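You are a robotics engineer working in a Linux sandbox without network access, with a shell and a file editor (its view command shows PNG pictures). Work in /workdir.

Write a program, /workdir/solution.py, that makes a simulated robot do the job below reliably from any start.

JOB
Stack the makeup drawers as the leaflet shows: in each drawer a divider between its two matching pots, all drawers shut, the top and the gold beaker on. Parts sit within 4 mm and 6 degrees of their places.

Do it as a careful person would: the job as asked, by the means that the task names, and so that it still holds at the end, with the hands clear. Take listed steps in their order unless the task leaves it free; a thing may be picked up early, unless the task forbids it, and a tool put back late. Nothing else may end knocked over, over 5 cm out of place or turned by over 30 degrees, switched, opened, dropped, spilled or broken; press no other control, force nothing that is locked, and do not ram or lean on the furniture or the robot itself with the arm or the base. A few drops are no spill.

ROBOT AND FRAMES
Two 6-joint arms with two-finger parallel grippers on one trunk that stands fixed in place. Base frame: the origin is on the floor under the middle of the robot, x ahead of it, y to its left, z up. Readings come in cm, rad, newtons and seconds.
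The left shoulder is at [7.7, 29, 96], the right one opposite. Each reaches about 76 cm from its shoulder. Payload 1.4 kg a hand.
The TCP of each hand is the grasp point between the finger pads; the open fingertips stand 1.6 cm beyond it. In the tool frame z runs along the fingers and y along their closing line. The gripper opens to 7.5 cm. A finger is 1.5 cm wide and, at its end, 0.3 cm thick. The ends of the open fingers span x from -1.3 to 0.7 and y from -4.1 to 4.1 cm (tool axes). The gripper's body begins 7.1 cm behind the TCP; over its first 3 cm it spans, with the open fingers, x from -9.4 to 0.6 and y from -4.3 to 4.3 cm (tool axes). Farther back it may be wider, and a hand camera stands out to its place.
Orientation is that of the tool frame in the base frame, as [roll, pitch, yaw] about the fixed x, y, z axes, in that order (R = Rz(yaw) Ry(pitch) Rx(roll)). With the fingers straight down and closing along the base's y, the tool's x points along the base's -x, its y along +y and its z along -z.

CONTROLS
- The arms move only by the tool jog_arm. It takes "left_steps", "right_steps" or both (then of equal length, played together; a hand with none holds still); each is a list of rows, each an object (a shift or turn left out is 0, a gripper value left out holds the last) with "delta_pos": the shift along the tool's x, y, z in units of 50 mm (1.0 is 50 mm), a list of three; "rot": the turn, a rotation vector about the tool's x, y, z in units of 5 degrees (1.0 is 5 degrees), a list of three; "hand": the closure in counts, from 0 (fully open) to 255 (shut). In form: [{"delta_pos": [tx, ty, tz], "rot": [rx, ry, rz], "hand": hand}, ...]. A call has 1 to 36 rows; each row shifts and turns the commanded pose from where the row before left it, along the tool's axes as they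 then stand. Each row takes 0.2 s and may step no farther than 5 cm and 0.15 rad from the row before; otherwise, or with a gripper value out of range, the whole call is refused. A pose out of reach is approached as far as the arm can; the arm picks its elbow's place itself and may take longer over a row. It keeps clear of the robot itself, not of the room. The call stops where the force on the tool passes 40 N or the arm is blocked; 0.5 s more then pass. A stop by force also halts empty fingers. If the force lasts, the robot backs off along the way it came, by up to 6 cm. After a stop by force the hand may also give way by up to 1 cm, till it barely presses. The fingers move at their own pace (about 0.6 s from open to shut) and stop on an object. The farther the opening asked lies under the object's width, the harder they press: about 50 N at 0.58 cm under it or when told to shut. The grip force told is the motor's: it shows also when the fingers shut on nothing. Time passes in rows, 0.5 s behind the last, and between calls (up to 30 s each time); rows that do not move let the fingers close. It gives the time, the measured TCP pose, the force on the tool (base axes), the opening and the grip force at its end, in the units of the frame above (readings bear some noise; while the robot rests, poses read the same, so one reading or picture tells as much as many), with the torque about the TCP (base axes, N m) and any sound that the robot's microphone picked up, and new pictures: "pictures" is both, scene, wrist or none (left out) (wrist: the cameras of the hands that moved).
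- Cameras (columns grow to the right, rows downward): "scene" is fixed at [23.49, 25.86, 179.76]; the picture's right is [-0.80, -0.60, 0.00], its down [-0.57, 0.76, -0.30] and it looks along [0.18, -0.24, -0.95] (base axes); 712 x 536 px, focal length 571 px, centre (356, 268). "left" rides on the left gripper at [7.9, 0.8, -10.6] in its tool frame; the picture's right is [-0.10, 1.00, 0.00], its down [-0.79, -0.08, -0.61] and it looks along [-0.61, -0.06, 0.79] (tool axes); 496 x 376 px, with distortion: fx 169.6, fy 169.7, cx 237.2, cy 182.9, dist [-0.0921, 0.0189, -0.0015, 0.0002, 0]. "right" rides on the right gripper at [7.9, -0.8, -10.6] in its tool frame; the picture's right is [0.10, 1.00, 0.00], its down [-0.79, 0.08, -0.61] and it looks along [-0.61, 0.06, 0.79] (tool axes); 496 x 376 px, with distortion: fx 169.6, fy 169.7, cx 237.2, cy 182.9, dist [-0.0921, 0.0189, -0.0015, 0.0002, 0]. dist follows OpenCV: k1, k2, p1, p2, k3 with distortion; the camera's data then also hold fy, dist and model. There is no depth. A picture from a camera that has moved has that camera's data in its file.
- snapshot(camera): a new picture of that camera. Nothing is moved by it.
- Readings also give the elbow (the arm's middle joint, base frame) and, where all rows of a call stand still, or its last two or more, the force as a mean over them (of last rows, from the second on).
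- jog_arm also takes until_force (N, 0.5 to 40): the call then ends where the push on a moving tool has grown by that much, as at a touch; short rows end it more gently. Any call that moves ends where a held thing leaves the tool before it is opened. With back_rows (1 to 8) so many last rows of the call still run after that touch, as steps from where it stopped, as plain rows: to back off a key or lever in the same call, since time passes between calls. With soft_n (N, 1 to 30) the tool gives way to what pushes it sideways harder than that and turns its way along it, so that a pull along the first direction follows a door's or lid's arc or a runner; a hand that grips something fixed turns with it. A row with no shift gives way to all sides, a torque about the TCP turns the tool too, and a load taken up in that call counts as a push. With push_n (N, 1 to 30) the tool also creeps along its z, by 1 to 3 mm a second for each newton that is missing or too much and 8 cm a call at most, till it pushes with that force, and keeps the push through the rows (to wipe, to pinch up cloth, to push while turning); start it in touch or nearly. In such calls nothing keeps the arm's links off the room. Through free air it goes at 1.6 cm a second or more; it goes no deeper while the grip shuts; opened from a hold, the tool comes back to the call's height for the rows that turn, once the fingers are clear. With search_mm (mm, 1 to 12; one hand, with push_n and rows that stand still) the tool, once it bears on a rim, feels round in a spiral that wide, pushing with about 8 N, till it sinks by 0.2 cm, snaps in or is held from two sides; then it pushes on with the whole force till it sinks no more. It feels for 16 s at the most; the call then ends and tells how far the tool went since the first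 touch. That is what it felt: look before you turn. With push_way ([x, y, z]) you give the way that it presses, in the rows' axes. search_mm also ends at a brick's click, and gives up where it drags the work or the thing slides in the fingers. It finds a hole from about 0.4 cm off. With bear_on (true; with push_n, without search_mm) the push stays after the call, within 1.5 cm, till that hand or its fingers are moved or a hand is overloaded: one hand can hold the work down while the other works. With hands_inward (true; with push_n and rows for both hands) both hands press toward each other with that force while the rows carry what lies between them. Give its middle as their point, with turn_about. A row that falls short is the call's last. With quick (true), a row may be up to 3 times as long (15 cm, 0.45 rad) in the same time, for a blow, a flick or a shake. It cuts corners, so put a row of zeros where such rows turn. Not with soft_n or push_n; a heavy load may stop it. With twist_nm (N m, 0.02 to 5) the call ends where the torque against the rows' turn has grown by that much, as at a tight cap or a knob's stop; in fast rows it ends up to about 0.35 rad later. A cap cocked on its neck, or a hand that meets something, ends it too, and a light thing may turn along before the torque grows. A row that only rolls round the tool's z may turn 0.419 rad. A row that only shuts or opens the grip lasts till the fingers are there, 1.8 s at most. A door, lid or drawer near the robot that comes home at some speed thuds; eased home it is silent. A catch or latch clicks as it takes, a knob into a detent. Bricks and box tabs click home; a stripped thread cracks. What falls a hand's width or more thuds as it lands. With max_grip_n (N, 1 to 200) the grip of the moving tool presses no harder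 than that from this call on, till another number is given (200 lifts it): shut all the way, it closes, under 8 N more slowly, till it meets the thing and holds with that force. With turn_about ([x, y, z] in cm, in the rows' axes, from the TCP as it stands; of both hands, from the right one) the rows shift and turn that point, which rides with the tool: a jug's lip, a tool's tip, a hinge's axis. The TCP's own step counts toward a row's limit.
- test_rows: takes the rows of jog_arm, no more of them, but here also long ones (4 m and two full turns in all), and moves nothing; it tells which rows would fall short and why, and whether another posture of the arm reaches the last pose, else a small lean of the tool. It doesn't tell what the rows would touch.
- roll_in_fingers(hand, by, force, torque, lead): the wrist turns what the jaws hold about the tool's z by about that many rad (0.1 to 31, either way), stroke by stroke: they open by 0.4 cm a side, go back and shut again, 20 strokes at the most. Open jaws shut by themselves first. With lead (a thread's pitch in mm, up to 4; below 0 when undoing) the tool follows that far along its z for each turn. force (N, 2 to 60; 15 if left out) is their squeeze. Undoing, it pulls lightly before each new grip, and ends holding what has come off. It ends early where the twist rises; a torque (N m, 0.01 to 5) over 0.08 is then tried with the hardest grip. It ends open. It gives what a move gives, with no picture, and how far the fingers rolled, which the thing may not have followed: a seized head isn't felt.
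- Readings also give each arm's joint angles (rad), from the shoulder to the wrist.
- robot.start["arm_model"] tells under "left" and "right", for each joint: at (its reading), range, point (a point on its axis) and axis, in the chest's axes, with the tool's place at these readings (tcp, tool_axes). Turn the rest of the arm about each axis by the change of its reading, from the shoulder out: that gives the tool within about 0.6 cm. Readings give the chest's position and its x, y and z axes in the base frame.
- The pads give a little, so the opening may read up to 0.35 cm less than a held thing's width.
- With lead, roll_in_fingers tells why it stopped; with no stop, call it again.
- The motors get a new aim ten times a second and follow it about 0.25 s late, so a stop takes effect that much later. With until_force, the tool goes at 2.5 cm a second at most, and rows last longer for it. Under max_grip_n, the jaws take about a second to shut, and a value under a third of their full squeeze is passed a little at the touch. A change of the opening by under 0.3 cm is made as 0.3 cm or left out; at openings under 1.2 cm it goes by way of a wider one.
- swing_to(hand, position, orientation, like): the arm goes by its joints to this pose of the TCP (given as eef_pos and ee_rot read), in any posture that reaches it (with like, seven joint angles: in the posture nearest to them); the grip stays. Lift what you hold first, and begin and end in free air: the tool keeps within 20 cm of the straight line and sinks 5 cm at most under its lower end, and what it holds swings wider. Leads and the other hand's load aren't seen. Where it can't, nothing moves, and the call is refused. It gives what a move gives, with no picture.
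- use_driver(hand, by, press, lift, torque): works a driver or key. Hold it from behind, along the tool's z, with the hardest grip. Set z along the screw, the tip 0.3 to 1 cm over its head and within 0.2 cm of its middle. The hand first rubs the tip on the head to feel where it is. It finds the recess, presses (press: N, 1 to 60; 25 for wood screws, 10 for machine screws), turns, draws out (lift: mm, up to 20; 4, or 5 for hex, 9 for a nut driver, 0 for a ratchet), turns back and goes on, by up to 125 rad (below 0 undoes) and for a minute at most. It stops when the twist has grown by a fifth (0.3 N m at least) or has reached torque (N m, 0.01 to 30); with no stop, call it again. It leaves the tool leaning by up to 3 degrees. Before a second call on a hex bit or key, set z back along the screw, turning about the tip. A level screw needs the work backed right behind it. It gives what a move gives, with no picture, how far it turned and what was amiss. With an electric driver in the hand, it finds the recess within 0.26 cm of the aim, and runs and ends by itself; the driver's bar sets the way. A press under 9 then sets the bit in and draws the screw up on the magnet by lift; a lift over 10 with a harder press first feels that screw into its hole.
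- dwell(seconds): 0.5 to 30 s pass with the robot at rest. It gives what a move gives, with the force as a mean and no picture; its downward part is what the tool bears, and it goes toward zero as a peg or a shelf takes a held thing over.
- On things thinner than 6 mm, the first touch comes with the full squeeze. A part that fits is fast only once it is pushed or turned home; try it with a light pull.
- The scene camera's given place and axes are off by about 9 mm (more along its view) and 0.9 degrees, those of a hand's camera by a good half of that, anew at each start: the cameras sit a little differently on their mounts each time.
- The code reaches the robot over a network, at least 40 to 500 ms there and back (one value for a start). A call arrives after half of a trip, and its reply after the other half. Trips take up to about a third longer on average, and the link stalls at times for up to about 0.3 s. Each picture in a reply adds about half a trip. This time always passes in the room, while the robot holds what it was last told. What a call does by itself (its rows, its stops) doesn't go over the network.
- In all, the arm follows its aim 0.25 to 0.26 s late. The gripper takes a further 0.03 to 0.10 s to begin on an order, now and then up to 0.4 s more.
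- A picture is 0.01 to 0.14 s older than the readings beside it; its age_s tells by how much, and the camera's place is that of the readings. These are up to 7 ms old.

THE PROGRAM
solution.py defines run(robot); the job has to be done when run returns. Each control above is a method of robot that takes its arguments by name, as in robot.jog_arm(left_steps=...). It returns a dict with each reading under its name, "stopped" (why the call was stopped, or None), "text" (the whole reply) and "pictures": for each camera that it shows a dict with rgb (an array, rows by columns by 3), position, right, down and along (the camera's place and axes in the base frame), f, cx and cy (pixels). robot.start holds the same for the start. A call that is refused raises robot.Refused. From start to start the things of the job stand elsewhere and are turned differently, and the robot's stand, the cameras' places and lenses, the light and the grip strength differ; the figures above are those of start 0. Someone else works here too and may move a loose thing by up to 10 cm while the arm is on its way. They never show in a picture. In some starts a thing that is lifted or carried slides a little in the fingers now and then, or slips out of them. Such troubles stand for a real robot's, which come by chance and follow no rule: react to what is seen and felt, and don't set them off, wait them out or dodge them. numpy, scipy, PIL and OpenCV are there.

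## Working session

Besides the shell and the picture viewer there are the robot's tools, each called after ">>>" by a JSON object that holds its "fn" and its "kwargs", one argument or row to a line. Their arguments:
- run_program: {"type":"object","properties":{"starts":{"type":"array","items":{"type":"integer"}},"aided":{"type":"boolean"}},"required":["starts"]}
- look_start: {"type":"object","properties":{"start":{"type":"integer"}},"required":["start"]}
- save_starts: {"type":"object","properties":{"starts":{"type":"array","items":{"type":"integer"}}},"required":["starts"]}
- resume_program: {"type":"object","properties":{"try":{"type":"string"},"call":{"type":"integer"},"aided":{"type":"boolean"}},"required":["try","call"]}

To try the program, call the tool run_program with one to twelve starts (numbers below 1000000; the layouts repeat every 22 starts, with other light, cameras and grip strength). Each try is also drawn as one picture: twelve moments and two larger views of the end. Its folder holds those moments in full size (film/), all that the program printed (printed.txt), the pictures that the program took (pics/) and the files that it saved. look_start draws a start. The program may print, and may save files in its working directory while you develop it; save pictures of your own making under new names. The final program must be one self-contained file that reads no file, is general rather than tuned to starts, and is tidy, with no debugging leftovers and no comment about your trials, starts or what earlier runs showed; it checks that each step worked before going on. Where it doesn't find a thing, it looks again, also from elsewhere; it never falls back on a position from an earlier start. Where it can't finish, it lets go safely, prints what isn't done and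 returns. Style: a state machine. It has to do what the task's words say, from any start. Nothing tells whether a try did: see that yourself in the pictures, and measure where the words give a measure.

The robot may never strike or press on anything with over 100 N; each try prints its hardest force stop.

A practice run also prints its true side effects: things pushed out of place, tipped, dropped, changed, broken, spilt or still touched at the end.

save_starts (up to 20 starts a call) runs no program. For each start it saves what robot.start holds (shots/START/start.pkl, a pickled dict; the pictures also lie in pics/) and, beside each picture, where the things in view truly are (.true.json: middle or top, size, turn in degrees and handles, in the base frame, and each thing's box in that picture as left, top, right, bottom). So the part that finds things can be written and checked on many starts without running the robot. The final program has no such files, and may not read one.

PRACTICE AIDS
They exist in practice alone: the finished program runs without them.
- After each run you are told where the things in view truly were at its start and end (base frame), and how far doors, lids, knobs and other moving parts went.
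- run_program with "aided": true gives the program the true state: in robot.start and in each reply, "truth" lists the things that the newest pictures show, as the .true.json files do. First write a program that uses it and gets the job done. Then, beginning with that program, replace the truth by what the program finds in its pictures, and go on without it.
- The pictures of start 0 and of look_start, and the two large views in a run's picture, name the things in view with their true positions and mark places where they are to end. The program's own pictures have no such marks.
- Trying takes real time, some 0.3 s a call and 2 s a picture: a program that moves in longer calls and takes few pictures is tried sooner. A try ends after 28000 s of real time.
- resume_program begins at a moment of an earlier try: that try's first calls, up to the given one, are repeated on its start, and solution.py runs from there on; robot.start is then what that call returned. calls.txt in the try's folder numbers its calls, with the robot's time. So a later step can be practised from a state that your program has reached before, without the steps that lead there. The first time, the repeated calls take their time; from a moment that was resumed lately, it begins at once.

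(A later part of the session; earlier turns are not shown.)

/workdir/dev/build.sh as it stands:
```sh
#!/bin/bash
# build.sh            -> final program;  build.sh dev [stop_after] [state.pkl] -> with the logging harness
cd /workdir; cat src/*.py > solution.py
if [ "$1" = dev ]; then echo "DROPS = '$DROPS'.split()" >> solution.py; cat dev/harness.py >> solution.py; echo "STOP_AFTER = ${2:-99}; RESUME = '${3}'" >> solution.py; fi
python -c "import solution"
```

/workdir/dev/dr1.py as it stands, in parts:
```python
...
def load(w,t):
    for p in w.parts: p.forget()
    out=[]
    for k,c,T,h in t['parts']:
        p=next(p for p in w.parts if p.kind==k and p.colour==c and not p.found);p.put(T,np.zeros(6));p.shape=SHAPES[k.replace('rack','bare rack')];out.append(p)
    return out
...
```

>>> {"fn": "run_program", "kwargs": {
  "starts": [4400,4401,4402,4403,4404,4405,4406,4407,4408,4409,4410],
  "aided": false
}}

```text
start 4400: the program ran to its end; ended at 811 s after 257 calls; force stops 0; side effects: none; picture: runs/033_start4400/film.png
truly, at the start (base frame, cm): drawer tower base middle [54.3, 0.4, 78.1], turned 161.0 degrees; makeup drawer middle [50.3, 34.3, 76.6], turned -91.0 degrees; drawer divider middle [53.8, -18.3, 76.7], turned -91.0 degrees; face balm pot middle [37.8, -17.0, 76.1], turned -91.0 degrees; face balm pot middle [45.8, -22.5, 76.1], turned -1.0 degrees; stacking frame middle [63.4, 16.6, 77.5], turned -91.0 degrees; makeup drawer middle [50.9, 16.8, 76.6], turned -91.0 degrees; drawer divider middle [53.7, -22.3, 76.7], turned -91.0 degrees; eye shadow pot middle [37.6, -31.0, 76.1], turned -91.0 degrees; eye shadow pot middle [44.8, -17.1, 76.1], turned -91.0 degrees; stacking frame middle [30.4, 17.6, 77.2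], turned -66.0 degrees; makeup drawer middle [38.5, 34.5, 76.6], turned -91.0 degrees; drawer divider middle [53.7, -26.3, 76.7], turned -91.0 degrees; lip balm pot middle [37.7, -24.0, 76.1], turned -91.0 degrees; lip balm pot middle [44.6, -31.1, 76.1], turned -91.0 degrees; tower top middle [63.6, 34.1, 76.7], turned -91.0 degrees
truly, at the end (base frame, cm): drawer tower base middle [41.1, -1.7, 78.1], turned -90.0 degrees; makeup drawer middle [40.0, -1.7, 78.3], turned -90.0 degrees; drawer divider middle [40.9, -1.7, 83.0], turned -89.0 degrees; stacking frame middle [41.1, -1.8, 83.3], turned -90.0 degrees; makeup drawer middle [40.1, -1.7, 82.9], turned -90.0 degrees; drawer divider middle [40.9, -1.7, 78.4], turned -90.0 degrees; stacking frame middle [41.1, -1.8, 87.9], turned -89.0 degrees; makeup drawer middle [40.1, -1.9, 87.5], turned -89.0 degrees; lip balm pot middle [40.8, -4.7, 87.4], turned 17.0 degrees; tower top middle [41.1, -1.8, 91.7], turned -89.0 degrees; brush beaker middle [41.1, 1.5, 93.9], turned -75.0 degrees; divider holder middle [53.7, -22.3, 75.4], turned -91.0 degrees

start 4401: the program ran to its end; ended at 968 s after 273 calls; force stops 0; side effects: none; picture: runs/033_start4401/film.png
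truly, at the start (base frame, cm): drawer tower base middle [59.4, -3.7, 78.1], turned -76.0 degrees; makeup drawer middle [50.0, 33.2, 76.6], turned -89.0 degrees; drawer divider middle [55.5, -19.2, 76.7], turned -89.0 degrees; face balm pot middle [39.5, -18.6, 76.1], turned -89.0 degrees; face balm pot middle [46.7, -25.4, 76.1], turned -89.0 degrees; stacking frame middle [63.7, 16.0, 77.5], turned -89.0 degrees; makeup drawer middle [52.8, 16.2, 76.6], turned -81.0 degrees; drawer divider middle [55.6, -23.2, 76.7], turned -89.0 degrees; eye shadow pot middle [39.8, -32.6, 76.1], turned -89.0 degrees; eye shadow pot middle [46.5, -18.4, 76.1], turned -89.0 degrees; stacking frame middle [32.8, 11.3, 77.4], turned 121.0 degrees; makeup drawer middle [38.2, 32.9, 76.6], turned -89.0 degrees; drawer divider middle [55.7, -27.2, 76.7], turned -89.0 degrees; lip balm pot middle [39.7, -25.6, 76.1], turned -89.0 degrees; lip balm pot middle [46.8, -32.4, 76.1], turned -89.0 degrees; tower top middle [63.3, 33.5, 76.7], turned -89.0 degrees
truly, at the end (base frame, cm): drawer tower base middle [47.0, -3.9, 78.1], turned -89.0 degrees; makeup drawer middle [46.0, -4.0, 78.3], turned -89.0 degrees; drawer divider middle [46.8, -3.8, 87.6], turned -90.0 degrees; stacking frame middle [47.1, -3.9, 83.3], turned -90.0 degrees; makeup drawer middle [45.9, -3.9, 82.9], turned -90.0 degrees; drawer divider middle [46.7, -3.9, 83.0], turned -90.0 degrees; eye shadow pot middle [46.8, -1.1, 82.8], turned -4.0 degrees; eye shadow pot middle [46.8, -6.8, 82.8], turned -35.0 degrees; stacking frame middle [47.1, -3.9, 87.9], turned -90.0 degrees; makeup drawer middle [46.0, -3.8, 87.5], turned -90.0 degrees; drawer divider middle [46.8, -4.0, 78.4], turned -90.0 degrees; lip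 balm pot middle [46.8, -1.0, 87.4], turned -10.0 degrees; lip balm pot middle [46.9, -6.7, 87.4], turned 16.0 degrees; tower top middle [47.1, -3.9, 91.7], turned -90.0 degrees; brush beaker middle [47.2, -0.5, 93.9], turned -34.0 degrees; divider holder middle [55.6, -23.3, 75.4], turned -89.0 degrees

start 4402: the program ran to its end; ended at 961 s after 262 calls; force stops 0; side effects: none; picture: runs/033_start4402/film.png
truly, at the start (base frame, cm): drawer tower base middle [56.8, -2.4, 78.1], turned 56.0 degrees; makeup drawer middle [50.7, 35.5, 76.6], turned -90.0 degrees; drawer divider middle [55.0, -17.0, 76.7], turned -90.0 degrees; face balm pot middle [39.0, -16.0, 76.1], turned -90.0 degrees; face balm pot middle [46.0, -23.0, 76.1], turned -90.0 degrees; stacking frame middle [64.0, 18.0, 77.5], turned -90.0 degrees; makeup drawer middle [51.5, 18.0, 76.6], turned -90.0 degrees; drawer divider middle [55.0, -21.0, 76.7], turned -90.0 degrees; eye shadow pot middle [39.0, -30.0, 76.1], turned -90.0 degrees; eye shadow pot middle [46.0, -16.0, 76.1], turned -90.0 degrees; stacking frame middle [30.3, 13.6, 77.2], turned -115.0 degrees; makeup drawer middle [38.9, 35.5, 76.6], turned -90.0 degrees; drawer divider middle [55.0, -25.0, 76.7], turned -90.0 degrees; lip balm pot middle [39.0, -23.0, 76.1], turned -90.0 degrees; lip balm pot middle [46.0, -30.0, 76.1], turned -90.0 degrees; tower top middle [64.0, 35.5, 76.7], turned -90.0 degrees
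truly, at the end (base frame, cm): drawer tower base middle [43.3, -0.6, 78.1], turned -91.0 degrees; makeup drawer middle [42.3, -0.7, 78.3], turned -91.0 degrees; drawer divider middle [43.2, -0.6, 78.4], turned -91.0 degrees; stacking frame middle [43.4, -0.6, 87.9], turned -91.0 degrees; makeup drawer middle [42.3, -0.5, 82.9], turned -91.0 degrees; drawer divider middle [43.1, -0.7, 87.6], turned -91.0 degrees; eye shadow pot middle [43.1, 2.3, 82.8], turned -26.0 degrees; stacking frame middle [43.3, -0.6, 83.3], turned -91.0 degrees; makeup drawer middle [42.3, -0.7, 87.5], turned -91.0 degrees; drawer divider middle [43.1, -0.5, 83.0], turned -91.0 degrees; lip balm pot middle [43.1, 2.2, 87.4], turned -13.0 degrees; lip balm pot middle [43.1, -3.6, 87.4], turned 7.0 degrees; tower top middle [43.4, -0.7, 91.7], turned -91.0 degrees; brush beaker middle [43.5, 2.7, 93.9], turned -34.0 degrees; divider holder middle [55.0, -21.0, 75.4], turned -90.0 degrees

start 4403: the program ran to its end; ended at 785 s after 243 calls; force stops 0; side effects: none; picture: runs/033_start4403/film.png
truly, at the start (base frame, cm): drawer tower base middle [60.6, 17.8, 78.1], turned 160.0 degrees; makeup drawer middle [50.6, 54.3, 76.6], turned -89.0 degrees; drawer divider middle [55.4, 1.8, 76.7], turned -89.0 degrees; face balm pot middle [39.4, 2.7, 76.1], turned -89.0 degrees; face balm pot middle [46.5, -4.3, 76.1], turned -89.0 degrees; stacking frame middle [39.3, 33.9, 77.5], turned -102.0 degrees; makeup drawer middle [51.6, 36.8, 76.6], turned -89.0 degrees; drawer divider middle [55.4, -2.2, 76.7], turned -89.0 degrees; eye shadow pot middle [39.5, -11.3, 76.1], turned -89.0 degrees; eye shadow pot middle [45.7, 3.7, 76.1], turned -42.0 degrees;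 stacking frame middle [32.0, 16.9, 77.3], turned -61.0 degrees; makeup drawer middle [38.8, 54.2, 76.6], turned -89.0 degrees; drawer divider middle [55.5, -6.2, 76.7], turned -89.0 degrees; lip balm pot middle [39.5, -4.3, 76.1], turned -89.0 degrees; lip balm pot middle [46.5, -11.3, 76.1], turned -89.0 degrees; tower top middle [63.8, 50.5, 76.7], turned -91.0 degrees
truly, at the end (base frame, cm): drawer tower base middle [53.9, 18.5, 78.1], turned -165.0 degrees; makeup drawer middle [53.6, 19.6, 78.3], turned -165.0 degrees; stacking frame middle [53.9, 18.6, 83.3], turned -165.0 degrees; makeup drawer middle [53.6, 19.8, 82.9], turned -165.0 degrees; stacking frame middle [53.9, 18.5, 87.9], turned -165.0 degrees; makeup drawer middle [53.7, 19.7, 87.5], turned -165.0 degrees; tower top middle [54.0, 18.6, 91.7], turned -165.0 degrees; brush beaker middle [57.2, 19.4, 93.9], turned -73.0 degrees; green felt board middle [51.8, 17.8, 74.4], turned -89.0 degrees

start 4404: the program ran to its end; ended at 836 s after 252 calls; force stops 0; side effects: none; picture: runs/033_start4404/film.png
truly, at the start (base frame, cm): drawer tower base middle [51.8, 1.7, 78.1], turned 165.0 degrees; makeup drawer middle [47.6, 30.9, 76.6], turned -79.0 degrees; drawer divider middle [51.3, -17.8, 76.7], turned -90.0 degrees; face balm pot middle [35.3, -16.7, 76.1], turned -90.0 degrees; face balm pot middle [42.3, -23.8, 76.1], turned -90.0 degrees; stacking frame middle [60.5, 17.2, 77.5], turned -90.0 degrees; makeup drawer middle [48.0, 17.2, 76.6], turned -90.0 degrees; drawer divider middle [51.3, -21.8, 76.7], turned -90.0 degrees; eye shadow pot middle [35.2, -30.7, 76.1], turned -90.0 degrees; eye shadow pot middle [42.3, -16.8, 76.1], turned -90.0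 degrees; stacking frame middle [33.4, 16.4, 77.5], turned 81.0 degrees; makeup drawer middle [35.4, 34.8, 76.6], turned -90.0 degrees; drawer divider middle [51.3, -25.8, 76.7], turned -90.0 degrees; lip balm pot middle [35.3, -23.7, 76.1], turned -90.0 degrees; lip balm pot middle [42.2, -30.8, 76.1], turned -90.0 degrees; tower top middle [60.5, 34.7, 76.7], turned -90.0 degrees
truly, at the end (base frame, cm): drawer tower base middle [43.7, -2.5, 78.1], turned -105.0 degrees; makeup drawer middle [42.7, -2.3, 78.3], turned -105.0 degrees; stacking frame middle [43.8, -2.5, 87.9], turned -105.0 degrees; makeup drawer middle [42.7, -2.3, 82.9], turned -105.0 degrees; drawer divider middle [43.6, -2.5, 83.0], turned -105.0 degrees; stacking frame middle [43.8, -2.5, 83.3], turned -105.0 degrees; makeup drawer middle [42.8, -2.2, 87.5], turned -105.0 degrees; drawer divider middle [43.6, -2.4, 87.6], turned -105.0 degrees; tower top middle [43.9, -2.5, 91.7], turned -105.0 degrees; brush beaker middle [44.8, 0.7, 93.9], turned 111.0 degrees; divider holder middle [51.3, -21.7, 75.4], turned -91.0 degrees; red t-shirt middle [55.2, 56.4, 78.4], its own corners (two of the hem, then the upper outer ends) [[56.0, 47.0, 74.3], [53.4, 57.4, 74.2], [68.1, 48.3, 75.2], [49.3, 49.5, 74.1]], the middle of its top edge [58.4, 67.4, 74.5], 12% lying open

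start 4405: the program ran to its end; ended at 866 s after 251 calls; force stops 0; side effects: none; picture: runs/033_start4405/film.png
truly, at the start (base frame, cm): drawer tower base middle [61.1, -0.5, 78.1], turned 133.0 degrees; makeup drawer middle [50.7, 35.5, 76.6], turned -90.0 degrees; drawer divider middle [55.0, -17.0, 76.7], turned -90.0 degrees; face balm pot middle [39.0, -16.0, 76.1], turned -90.0 degrees; face balm pot middle [46.0, -23.0, 76.1], turned -90.0 degrees; stacking frame middle [64.0, 18.0, 77.5], turned -90.0 degrees; makeup drawer middle [51.5, 18.0, 76.6], turned -90.0 degrees; drawer divider middle [55.0, -21.0, 76.7], turned -90.0 degrees; eye shadow pot middle [39.0, -30.0, 76.1], turned -90.0 degrees; eye shadow pot middle [46.0, -16.0, 76.1], turned -90.0 degrees; stacking frame middle [32.1, 14.6, 77.3], turned -122.0 degrees; makeup drawer middle [38.9, 35.5, 76.6], turned -90.0 degrees; drawer divider middle [55.0, -25.0, 76.7], turned -90.0 degrees; lip balm pot middle [39.0, -23.0, 76.1], turned -90.0 degrees; lip balm pot middle [46.0, -30.0, 76.1], turned -90.0 degrees; tower top middle [64.0, 35.5, 76.7], turned -90.0 degrees
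truly, at the end (base frame, cm): drawer tower base middle [44.0, -1.4, 78.1], turned -89.0 degrees; makeup drawer middle [42.9, -1.5, 78.3], turned -89.0 degrees; drawer divider middle [43.8, -1.2, 87.6], turned -89.0 degrees; stacking frame middle [44.0, -1.3, 87.9], turned -89.0 degrees; makeup drawer middle [43.0, -1.4, 82.9], turned -89.0 degrees; drawer divider middle [43.8, -1.3, 83.0], turned -89.0 degrees; eye shadow pot middle [43.7, 1.7, 82.8], turned -2.0 degrees; eye shadow pot middle [43.8, -4.1, 82.8], turned -11.0 degrees; stacking frame middle [44.0, -1.3, 83.3], turned -89.0 degrees; makeup drawer middle [43.0, -1.2, 87.5], turned -89.0 degrees; drawer divider middle [43.8, -1.5, 78.4], turned -89.0 degrees; lip balm pot middle [43.8, -4.2, 87.4], turned 12.0 degrees; tower top middle [44.1, -1.3, 91.7], turned -89.0 degrees; brush beaker middle [44.1, 2.0, 93.9], turned -45.0 degrees; divider holder middle [55.0, -21.1, 75.4], turned -90.0 degrees

start 4406: the program ran to its end; ended at 861 s after 246 calls; force stops 0; side effects: none; picture: runs/033_start4406/film.png
truly, at the start (base frame, cm): drawer tower base middle [61.0, -3.2, 78.1], turned 51.0 degrees; makeup drawer middle [50.5, 34.7, 76.6], turned -89.0 degrees; drawer divider middle [56.2, -17.7, 76.7], turned -89.0 degrees; face balm pot middle [39.7, -15.4, 76.1], turned 85.0 degrees; face balm pot middle [47.3, -23.9, 76.1], turned -89.0 degrees; stacking frame middle [64.2, 17.5, 77.5], turned -89.0 degrees; makeup drawer middle [51.7, 17.2, 76.6], turned -89.0 degrees; drawer divider middle [56.3, -21.7, 76.7], turned -89.0 degrees; eye shadow pot middle [40.5, -31.1, 76.1], turned -89.0 degrees; eye shadow pot middle [47.1, -16.9, 76.1], turned -89.0 degrees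; stacking frame middle [33.4, 16.1, 77.4], turned 177.0 degrees; makeup drawer middle [38.7, 34.4, 76.6], turned -89.0 degrees; drawer divider middle [56.4, -25.7, 76.7], turned -89.0 degrees; lip balm pot middle [40.3, -24.1, 76.1], turned -89.0 degrees; lip balm pot middle [47.5, -30.9, 76.1], turned -89.0 degrees; tower top middle [63.8, 35.0, 76.7], turned -89.0 degrees
truly, at the end (base frame, cm): drawer tower base middle [42.4, 0.2, 78.1], turned -93.0 degrees; makeup drawer middle [41.3, 0.4, 78.3], turned -93.0 degrees; drawer divider middle [42.2, 0.2, 83.0], turned -92.0 degrees; stacking frame middle [42.4, 0.3, 87.9], turned -93.0 degrees; makeup drawer middle [41.3, 0.2, 82.9], turned -92.0 degrees; drawer divider middle [42.1, 0.4, 78.4], turned -93.0 degrees; stacking frame middle [42.4, 0.3, 83.3], turned -92.0 degrees; makeup drawer middle [41.4, 0.3, 87.5], turned -93.0 degrees; tower top middle [42.5, 0.3, 91.7], turned -93.0 degrees; brush beaker middle [42.7, 3.5, 93.9], turned -43.0 degrees; divider holder middle [56.3, -21.5, 75.4], turned -89.0 degrees

start 4407: the program ran to its end; ended at 747 s after 219 calls; force stops 2, the hardest at 40 N; side effects: none; picture: runs/033_start4407/film.png
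truly, at the start (base frame, cm): drawer tower base middle [50.8, -4.6, 78.1], turned 142.0 degrees; makeup drawer middle [41.2, 30.3, 76.6], turned -91.0 degrees; drawer divider middle [44.2, -22.3, 76.7], turned -91.0 degrees; face balm pot middle [28.2, -20.9, 76.1], turned -91.0 degrees; face balm pot middle [35.1, -28.1, 76.1], turned -91.0 degrees; stacking frame middle [54.0, 12.5, 77.5], turned -91.0 degrees; makeup drawer middle [41.5, 12.8, 76.6], turned -91.0 degrees; drawer divider middle [44.1, -26.3, 76.7], turned -91.0 degrees; eye shadow pot middle [27.9, -34.9, 76.1], turned -91.0 degrees; eye shadow pot middle [34.4, -20.1, 76.1], turned 176.0 degrees; stacking frame middle [20.3, 15.0, 77.2], turned -70.0 degrees; makeup drawer middle [29.4, 30.5, 76.6], turned -91.0 degrees; drawer divider middle [44.0, -30.3, 76.7], turned -91.0 degrees; lip balm pot middle [28.1, -27.9, 76.1], turned -91.0 degrees; lip balm pot middle [34.9, -35.1, 76.1], turned -91.0 degrees; tower top middle [54.5, 29.9, 76.7], turned -91.0 degrees
truly, at the end (base frame, cm): drawer tower base middle [30.6, -5.4, 78.1], turned -90.0 degrees; makeup drawer middle [29.6, -5.5, 78.3], turned -90.0 degrees; stacking frame middle [54.1, 12.4, 77.5], turned -91.0 degrees; makeup drawer middle [29.6, -5.3, 82.9], turned -90.0 degrees; drawer divider middle [30.4, -5.3, 83.0], turned -90.0 degrees; eye shadow pot middle [30.4, -8.2, 82.8], turned -4.0 degrees; eye shadow pot middle [30.5, -2.4, 82.8], turned -109.0 degrees; stacking frame middle [30.6, -5.3, 83.3], turned -90.0 degrees; makeup drawer middle [29.4, 30.5, 76.6], turned -91.0 degrees; drawer divider middle [44.0, -30.3, 76.7], turned -91.0 degrees; lip balm pot middle [28.1, -27.9, 76.1], turned -91.0 degrees; lip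 balm pot middle [34.9, -35.1, 76.1], turned -91.0 degrees; tower top middle [54.5, 29.9, 76.7], turned -91.0 degrees; brush beaker middle [31.2, -42.5, 78.3], turned -91.0 degrees; divider holder middle [44.1, -26.3, 75.4], turned -91.0 degrees; red t-shirt middle [50.2, 51.4, 78.4], its own corners (two of the hem, then the upper outer ends) [[51.0, 42.0, 74.3], [48.4, 52.4, 74.2], [63.1, 43.3, 75.2], [44.3, 44.5, 74.1]], the middle of its top edge [53.4, 62.4, 74.5], 12% lying open
Not done: wood frame at 10 cm, pink drawer at 11 cm, white divider at 11 cm, pink pot at 11 cm, pink pot at 11 cm, wood top at 15 cm, gold beaker at 16 cm

start 4408: the program ran to its end; ended at 914 s after 276 calls; force stops 0; side effects: none; picture: runs/033_start4408/film.png
truly, at the start (base frame, cm): drawer tower base middle [58.4, -4.7, 78.1], turned 113.0 degrees; makeup drawer middle [50.7, 35.5, 76.6], turned -90.0 degrees; drawer divider middle [55.0, -17.0, 76.7], turned -90.0 degrees; face balm pot middle [39.0, -16.0, 76.1], turned -90.0 degrees; face balm pot middle [44.7, -23.8, 76.1], turned 171.0 degrees; stacking frame middle [64.0, 18.0, 77.5], turned -90.0 degrees; makeup drawer middle [51.5, 18.0, 76.6], turned -90.0 degrees; drawer divider middle [55.0, -21.0, 76.7], turned -90.0 degrees; eye shadow pot middle [39.0, -30.0, 76.1], turned -90.0 degrees; eye shadow pot middle [46.0, -16.0, 76.1], turned -90.0 degrees; stacking frame middle [33.3, 14.6, 77.4], turned 167.0 degrees; makeup drawer middle [37.3, 32.3, 76.6], turned -40.0 degrees; drawer divider middle [55.0, -25.0, 76.7], turned -90.0 degrees; lip balm pot middle [39.0, -23.0, 76.1], turned -90.0 degrees; lip balm pot middle [46.0, -30.0, 76.1], turned -90.0 degrees; tower top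 middle [64.0, 35.5, 76.7], turned -90.0 degrees
truly, at the end (base frame, cm): drawer tower base middle [43.2, -2.1, 78.1], turned -75.0 degrees; makeup drawer middle [42.2, -2.3, 78.3], turned -75.0 degrees; drawer divider middle [43.0, -2.1, 78.4], turned -74.0 degrees; face balm pot middle [43.7, -4.9, 78.2], turned 1.0 degrees; face balm pot middle [42.2, 0.8, 78.2], turned -97.0 degrees; stacking frame middle [43.2, -2.0, 87.9], turned -74.0 degrees; makeup drawer middle [42.2, -2.3, 82.9], turned -74.0 degrees; drawer divider middle [43.0, -2.1, 87.6], turned -74.0 degrees; eye shadow pot middle [42.1, 0.6, 82.8], turned 13.0 degrees; eye shadow pot middle [43.7, -5.0, 82.8], turned -10.0 degrees; stacking frame middle [43.2, -2.1, 83.3], turned -74.0 degrees; makeup drawer middle [42.2, -2.4, 87.5], turned -74.0 degrees; drawer divider middle [43.0, -2.1, 83.0], turned -74.0 degrees; lip balm pot middle [42.1, 0.7, 87.4], turned 11.0 degrees; lip balm pot middle [43.7, -5.0, 87.4], turned 26.0 degrees; tower top middle [43.2, -2.1, 91.7], turned -74.0 degrees

start 4409: the program ran to its end; ended at 926 s after 252 calls; force stops 0; side effects: none; picture: runs/033_start4409/film.png
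truly, at the start (base frame, cm): drawer tower base middle [59.1, -3.7, 78.1], turned -125.0 degrees; makeup drawer middle [51.7, 35.8, 76.6], turned -90.0 degrees; drawer divider middle [55.7, -16.7, 76.7], turned -90.0 degrees; face balm pot middle [39.7, -15.6, 76.1], turned -90.0 degrees; face balm pot middle [46.7, -22.7, 76.1], turned -90.0 degrees; stacking frame middle [64.9, 18.2, 77.5], turned -90.0 degrees; makeup drawer middle [52.4, 18.3, 76.6], turned -90.0 degrees; drawer divider middle [55.7, -20.7, 76.7], turned -90.0 degrees; eye shadow pot middle [39.6, -29.6, 76.1], turned -90.0 degrees; eye shadow pot middle [48.5, -16.9, 76.1], turned 1.0 degrees; stacking frame middle [33.8, 14.0, 77.3], turned -91.0 degrees; makeup drawer middle [39.9, 35.9, 76.6], turned -90.0 degrees; drawer divider middle [55.7, -24.7, 76.7], turned -90.0 degrees; lip balm pot middle [41.3, -21.4, 76.1], turned -169.0 degrees; lip balm pot middle [46.6, -29.7, 76.1], turned -90.0 degrees; tower top middle [65.0, 35.7, 76.7], turned -90.0 degrees
truly, at the end (base frame, cm): drawer tower base middle [46.3, -0.4, 78.1], turned -105.0 degrees; makeup drawer middle [45.2, -0.2, 78.3], turned -105.0 degrees; stacking frame middle [46.3, -0.5, 87.9], turned -106.0 degrees; makeup drawer middle [45.3, -0.2, 82.9], turned -106.0 degrees; drawer divider middle [46.0, -0.5, 87.6], turned -106.0 degrees; stacking frame middle [46.3, -0.5, 83.3], turned -106.0 degrees; makeup drawer middle [45.3, -0.2, 87.5], turned -106.0 degrees; drawer divider middle [46.1, -0.4, 83.0], turned -106.0 degrees; tower top middle [46.3, -0.5, 91.7], turned -106.0 degrees; brush beaker middle [47.2, 2.8, 93.9], turned -63.0 degrees; divider holder middle [55.7, -20.5, 75.4], turned -90.0 degrees

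start 4410: the program ran to its end; ended at 918 s after 292 calls; force stops 0; side effects: none; picture: runs/033_start4410/film.png
truly, at the start (base frame, cm): drawer tower base middle [50.9, -14.5, 78.1], turned 87.0 degrees; makeup drawer middle [50.3, 24.6, 76.6], turned -89.0 degrees; drawer divider middle [55.4, -27.8, 76.7], turned -89.0 degrees; face balm pot middle [39.6, -25.2, 76.1], turned -143.0 degrees; face balm pot middle [46.4, -33.9, 76.1], turned -89.0 degrees; stacking frame middle [65.0, 7.6, 77.5], turned 112.0 degrees; makeup drawer middle [51.4, 7.1, 76.6], turned -89.0 degrees; drawer divider middle [55.4, -31.8, 76.7], turned -89.0 degrees; eye shadow pot middle [39.5, -41.0, 76.1], turned -89.0 degrees; eye shadow pot middle [46.3, -26.9, 76.1], turned -89.0 degrees; stacking frame middle [34.3, 9.8, 77.5], turned -16.0 degrees; makeup drawer middle [38.4, 22.5, 76.6], turned -180.0 degrees; drawer divider middle [55.5, -35.8, 76.7], turned -89.0 degrees; lip balm pot middle [39.4, -34.0, 76.1], turned -89.0 degrees; lip balm pot middle [46.5, -40.9, 76.1], turned -89.0 degrees; tower top middle [63.6, 24.8, 76.7], turned -89.0 degrees
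truly, at the end (base frame, cm): drawer tower base middle [44.2, -10.4, 78.1], turned 180.0 degrees; makeup drawer middle [44.2, -9.3, 78.3], turned 180.0 degrees; stacking frame middle [44.2, -10.4, 87.9], turned -180.0 degrees; makeup drawer middle [44.3, -9.4, 82.9], turned 180.0 degrees; stacking frame middle [44.3, -10.4, 83.3], turned 180.0 degrees; makeup drawer middle [44.3, -9.4, 87.5], turned -180.0 degrees; lip balm pot middle [41.3, -10.1, 87.4], turned -70.0 degrees; lip balm pot middle [47.1, -10.1, 87.4], turned -62.0 degrees; tower top middle [44.3, -10.4, 91.7], turned -180.0 degrees; brush beaker middle [47.6, -10.4, 93.9], turned -59.0 degrees; divider holder middle [55.4, -31.6, 75.4], turned -89.0 degrees; red t-shirt middle [60.3, 46.4, 78.4], its own corners (two of the hem, then the upper outer ends) [[61.0, 37.0, 74.3], [58.4, 47.4, 74.2], [73.1, 38.3, 75.2], [54.3, 39.5, 74.1]], the middle of its top edge [63.4, 57.4, 74.5], 12% lying open
```

```bash
cd /workdir; ls runs/033_start4407 runs/033_start4407/film; ls runs/033_start4407/pics | wc -l; cat runs/033_start4407/printed.txt; tail -62 runs/033_start4407/calls.txt | cut -c1-220
```

```text
runs/033_start4407:
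calls.txt
film
film.png
pics
printed.txt
solution.py

runs/033_start4407/film:
00_0s.png
01_30s.png
02_61s.png
03_94s.png
04_125s.png
05_170s.png
06_221s.png
07_286s.png
08_366s.png
09_519s.png
10_654s.png
11_747s.png
366
Not done: wood frame at 10 cm, pink drawer at 11 cm, white divider at 11 cm, pink pot at 11 cm, pink pot at 11 cm, wood top at 15 cm, gold beaker at 16 cm
158 566.9 s jog_arm
159 569.6 s jog_arm
160 575.0 s jog_arm
161 576.8 s jog_arm
162 579.5 s jog_arm
163 581.9 s jog_arm
164 584.4 s jog_arm
165 590.1 s jog_arm
166 592.6 s jog_arm
167 594.1 s jog_arm
168 600.0 s jog_arm
169 602.2 s jog_arm
170 603.7 s jog_arm
171 605.8 s jog_arm
172 607.2 s jog_arm
173 609.9 s jog_arm
174 616.1 s jog_arm
175 618.1 s jog_arm
176 620.7 s jog_arm
177 622.8 s jog_arm
178 625.3 s jog_arm
179 630.9 s jog_arm
180 633.4 s jog_arm
181 639.5 s jog_arm
182 641.7 s jog_arm
183 644.0 s jog_arm
184 645.5 s jog_arm
185 648.2 s jog_arm
186 654.4 s jog_arm
187 660.6 s jog_arm
188 662.6 s jog_arm
189 664.2 s jog_arm
190 665.9 s jog_arm
191 667.5 s jog_arm
192 670.6 s jog_arm
193 672.3 s jog_arm
194 674.2 s jog_arm
195 677.2 s jog_arm
196 681.4 s jog_arm
197 683.5 s jog_arm
198 686.1 s jog_arm
199 687.7 s jog_arm
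200 689.2 s jog_arm
201 692.2 s jog_arm
202 697.0 s jog_arm
203 699.0 s jog_arm
204 700.5 s jog_arm
205 701.9 s jog_arm
206 703.4 s jog_arm
207 706.1 s jog_arm
208 707.8 s jog_arm
209 709.2 s jog_arm
210 712.1 s jog_arm
211 718.3 s jog_arm
212 720.1 s jog_arm
213 721.9 s jog_arm
214 728.7 s jog_arm
215 731.4 s jog_arm
216 734.5 s jog_arm
217 734.7 s snapshot
218 741.3 s jog_arm
219 747.1 s jog_arm
```

View /workdir/runs/033_start4407/film.png

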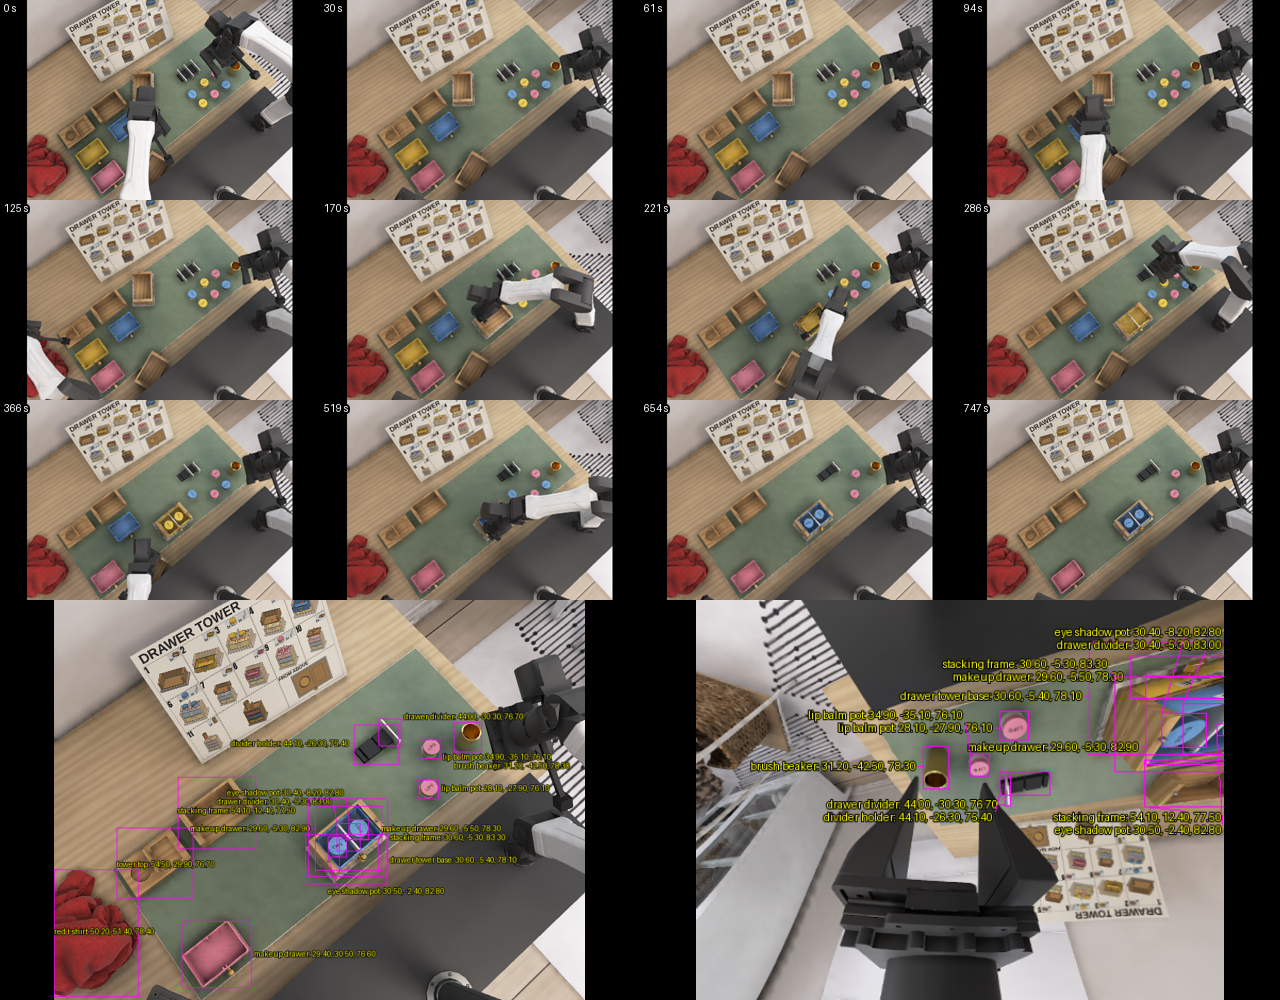

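```bash
cd /workdir; ls runs/033_start4407/pics | tail -64 | tr '\n' ' '; cat runs/033_start4407/pics/$(ls runs/033_start4407/pics | tail -2 | head -1) | head -c 600; echo; python - <<'EOF'
import glob,cv2,json,numpy as np
fs=sorted(glob.glob('/workdir/runs/033_start4407/pics/*.png'))[-30:]
ims=[]
for f in fs:
    j=json.load(open(f[:-4]+'.json'))
    im=cv2.resize(cv2.imread(f),(320,243)); cv2.putText(im,f.split('/')[-1][:-4],(4,16),0,.5,(0,255,255),2); ims.append(im)
    print(f.split('/')[-1],np.round(j['position'],1),np.round(j.get('along',0),2))
cv2.imwrite('/workdir/tmp/s.png',np.vstack([np.hstack(ims[i:i+5]) for i in range(0,30,5)]))
EOF
```

```text
223_right.json 223_right.png 224_right.json 224_right.png 226_right.json 226_right.png 229_left.json 229_left.png 230_left.json 230_left.png 231_left.json 231_left.png 232_left.json 232_left.png 233_left.json 233_left.png 234_left.json 234_left.png 235_left.json 235_left.png 236_left.json 236_left.png 237_left.json 237_left.png 238_left.json 238_left.png 239_left.json 239_left.png 240_left.json 240_left.png 241_left.json 241_left.png 242_left.json 242_left.png 244_left.json 244_left.png 245_left.json 245_left.png 246_left.json 246_left.png 247_left.json 247_left.png 248_left.json 248_left.png 249_left.json 249_left.png 250_left.json 250_left.png 251_left.json 251_left.png 252_left.json 252_left.png 253_left.json 253_left.png 254_left.json 254_left.png 256_left.json 256_left.png 259_left.json 259_left.png 261_scene.json 261_scene.png 262_left.json 262_left.png {"position": [42.6, 16.23, 99.98], "right": [-0.7557, 0.6544, -0.0282], "down": [0.3699, 0.4618, 0.8061], "along": [0.5406, 0.5987, -0.591], "f": 169.6, "cx": 237.2, "cy": 182.9, "fy": 169.7, "dist": [-0.0921, 0.0189, -0.0015, 0.0002, 0], "model": "radial", "age_s":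 0.113}
226_right.png [ 32.3 -18.3  97.2] [-0.11  0.71 -0.69]
229_left.png [43.4 18.3 93.4] [ 0.78 -0.04 -0.63]
230_left.png [43.5 18.6 91.6] [ 0.78 -0.04 -0.62]
231_left.png [43.4 18.5 91.6] [ 0.79 -0.04 -0.61]
232_left.png [43.5 18.5 91.8] [ 0.8  -0.04 -0.6 ]
233_left.png [43.6 18.5 91.8] [ 0.8  -0.04 -0.6 ]
234_left.png [43.5 18.6 87.9] [ 0.79 -0.04 -0.62]
235_left.png [43.6 18.6 88.2] [ 0.79 -0.04 -0.61]
236_left.png [43.6 18.6 88.3] [ 0.79 -0.04 -0.61]
237_left.png [44.2 18.2 93.6] [ 0.79 -0.04 -0.61]
238_left.png [41.4  5.3 92. ] [ 0.88 -0.06 -0.48]
239_left.png [41.3  5.6 89.6] [ 0.87 -0.05 -0.48]
240_left.png [41.1  5.4 86.4] [ 0.87 -0.06 -0.49]
241_left.png [41.2  5.5 86.3] [ 0.87 -0.06 -0.49]
242_left.png [41.2  5.5 86.3] [ 0.87 -0.05 -0.49]
244_left.png [41.1  5.5 91.2] [ 0.88 -0.05 -0.48]
245_left.png [40.2 18.8 88. ] [ 0.98 -0.05 -0.19]
246_left.png [40.1 18.6 85.9] [ 0.98 -0.06 -0.2 ]
247_left.png [40.  18.6 85.8] [ 0.98 -0.05 -0.2 ]
248_left.png [40.1 18.7 85.8] [ 0.98 -0.05 -0.2 ]
249_left.png [40.1 18.8 85.7] [ 0.98 -0.05 -0.2 ]
250_left.png [40.1 18.6 82.6] [ 0.98 -0.05 -0.2 ]
251_left.png [40.  18.8 82.5] [ 0.98 -0.05 -0.2 ]
252_left.png [40.  18.7 82.5] [ 0.98 -0.05 -0.2 ]
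253_left.png [40.1 18.6 87.3] [ 0.98 -0.06 -0.2 ]
254_left.png [58.6 25.  88.2] [-0.04 -0.96 -0.27]
256_left.png [58.  24.4 88.1] [-0.   -0.96 -0.28]
259_left.png [ 12.5  34.5 103.2] [ 0.79  0.24 -0.57]
261_scene.png [ 19.9   9.8 181.8] [ 0.2  -0.17 -0.97]
262_left.png [ 42.6  16.2 100. ] [ 0.54  0.6  -0.59]
```

View /workdir/tmp/s.png

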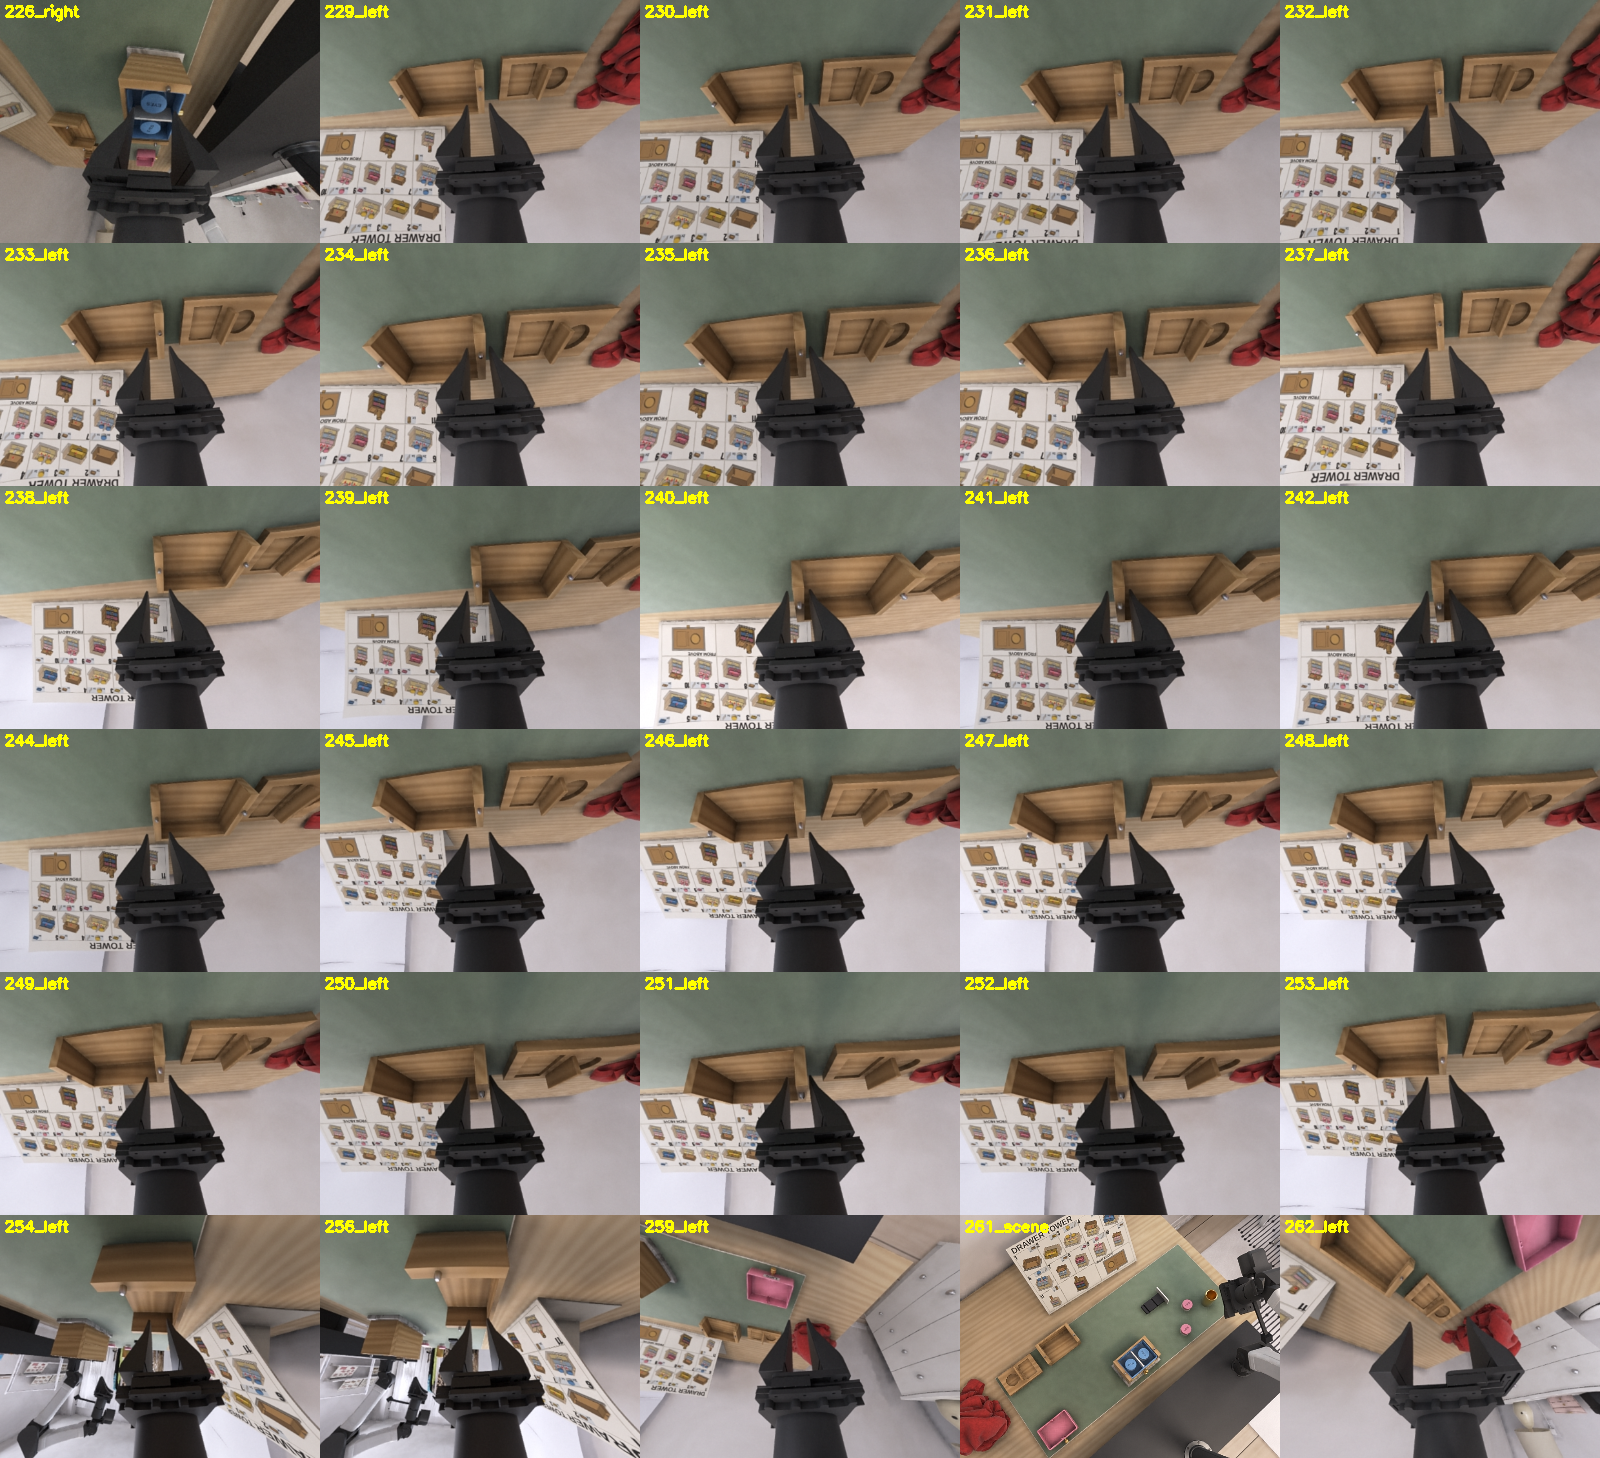

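```bash
cd /workdir; dev/build.sh dev 11
```

```text
(no output)
```

>>> {"fn": "run_program", "kwargs": {
  "starts": [4407],
  "aided": true
}}

```text
start 4407: the program ran to its end; ended at 580 s after 170 calls; force stops 0; side effects: none; picture: runs/034_start4407/film.png
truly, at the start (base frame, cm): drawer tower base middle [50.8, -4.6, 78.1], turned 142.0 degrees; makeup drawer middle [41.2, 30.3, 76.6], turned -91.0 degrees; drawer divider middle [44.2, -22.3, 76.7], turned -91.0 degrees; face balm pot middle [28.2, -20.9, 76.1], turned -91.0 degrees; face balm pot middle [35.1, -28.1, 76.1], turned -91.0 degrees; stacking frame middle [54.0, 12.5, 77.5], turned -91.0 degrees; makeup drawer middle [41.5, 12.8, 76.6], turned -91.0 degrees; drawer divider middle [44.1, -26.3, 76.7], turned -91.0 degrees; eye shadow pot middle [27.9, -34.9, 76.1], turned -91.0 degrees; eye shadow pot middle [34.4, -20.1, 76.1], turned 176.0 degrees; stacking frame middle [20.3, 15.0, 77.2], turned -70.0 degrees; makeup drawer middle [29.4, 30.5, 76.6], turned -91.0 degrees; drawer divider middle [44.0, -30.3, 76.7], turned -91.0 degrees; lip balm pot middle [28.1, -27.9, 76.1], turned -91.0 degrees; lip balm pot middle [34.9, -35.1, 76.1], turned -91.0 degrees; tower top middle [54.5, 29.9, 76.7], turned -91.0 degrees
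truly, at the end (base frame, cm): drawer tower base middle [35.1, -5.4, 78.1], turned -105.0 degrees; makeup drawer middle [34.1, -5.2, 78.3], turned -105.0 degrees; stacking frame middle [35.1, -5.4, 87.9], turned -105.0 degrees; makeup drawer middle [34.1, -5.1, 82.9], turned -105.0 degrees; stacking frame middle [35.1, -5.3, 83.3], turned -105.0 degrees; makeup drawer middle [29.4, 30.5, 76.6], turned -91.0 degrees; drawer divider middle [44.0, -30.1, 76.7], turned -92.0 degrees; lip balm pot middle [28.1, -27.9, 76.1], turned -91.0 degrees; lip balm pot middle [34.9, -35.1, 76.1], turned -91.0 degrees; tower top middle [54.5, 29.9, 76.7], turned -91.0 degrees; brush beaker middle [31.2, -42.5, 78.3], turned -91.0 degrees; green felt board middle [41.1, -6.2, 74.4], turned -91.0 degrees; divider holder middle [44.1, -26.1, 75.4], turned -92.0 degrees; leaflet middle [74.4, -13.6, 87.3], turned -96.0 degrees
```

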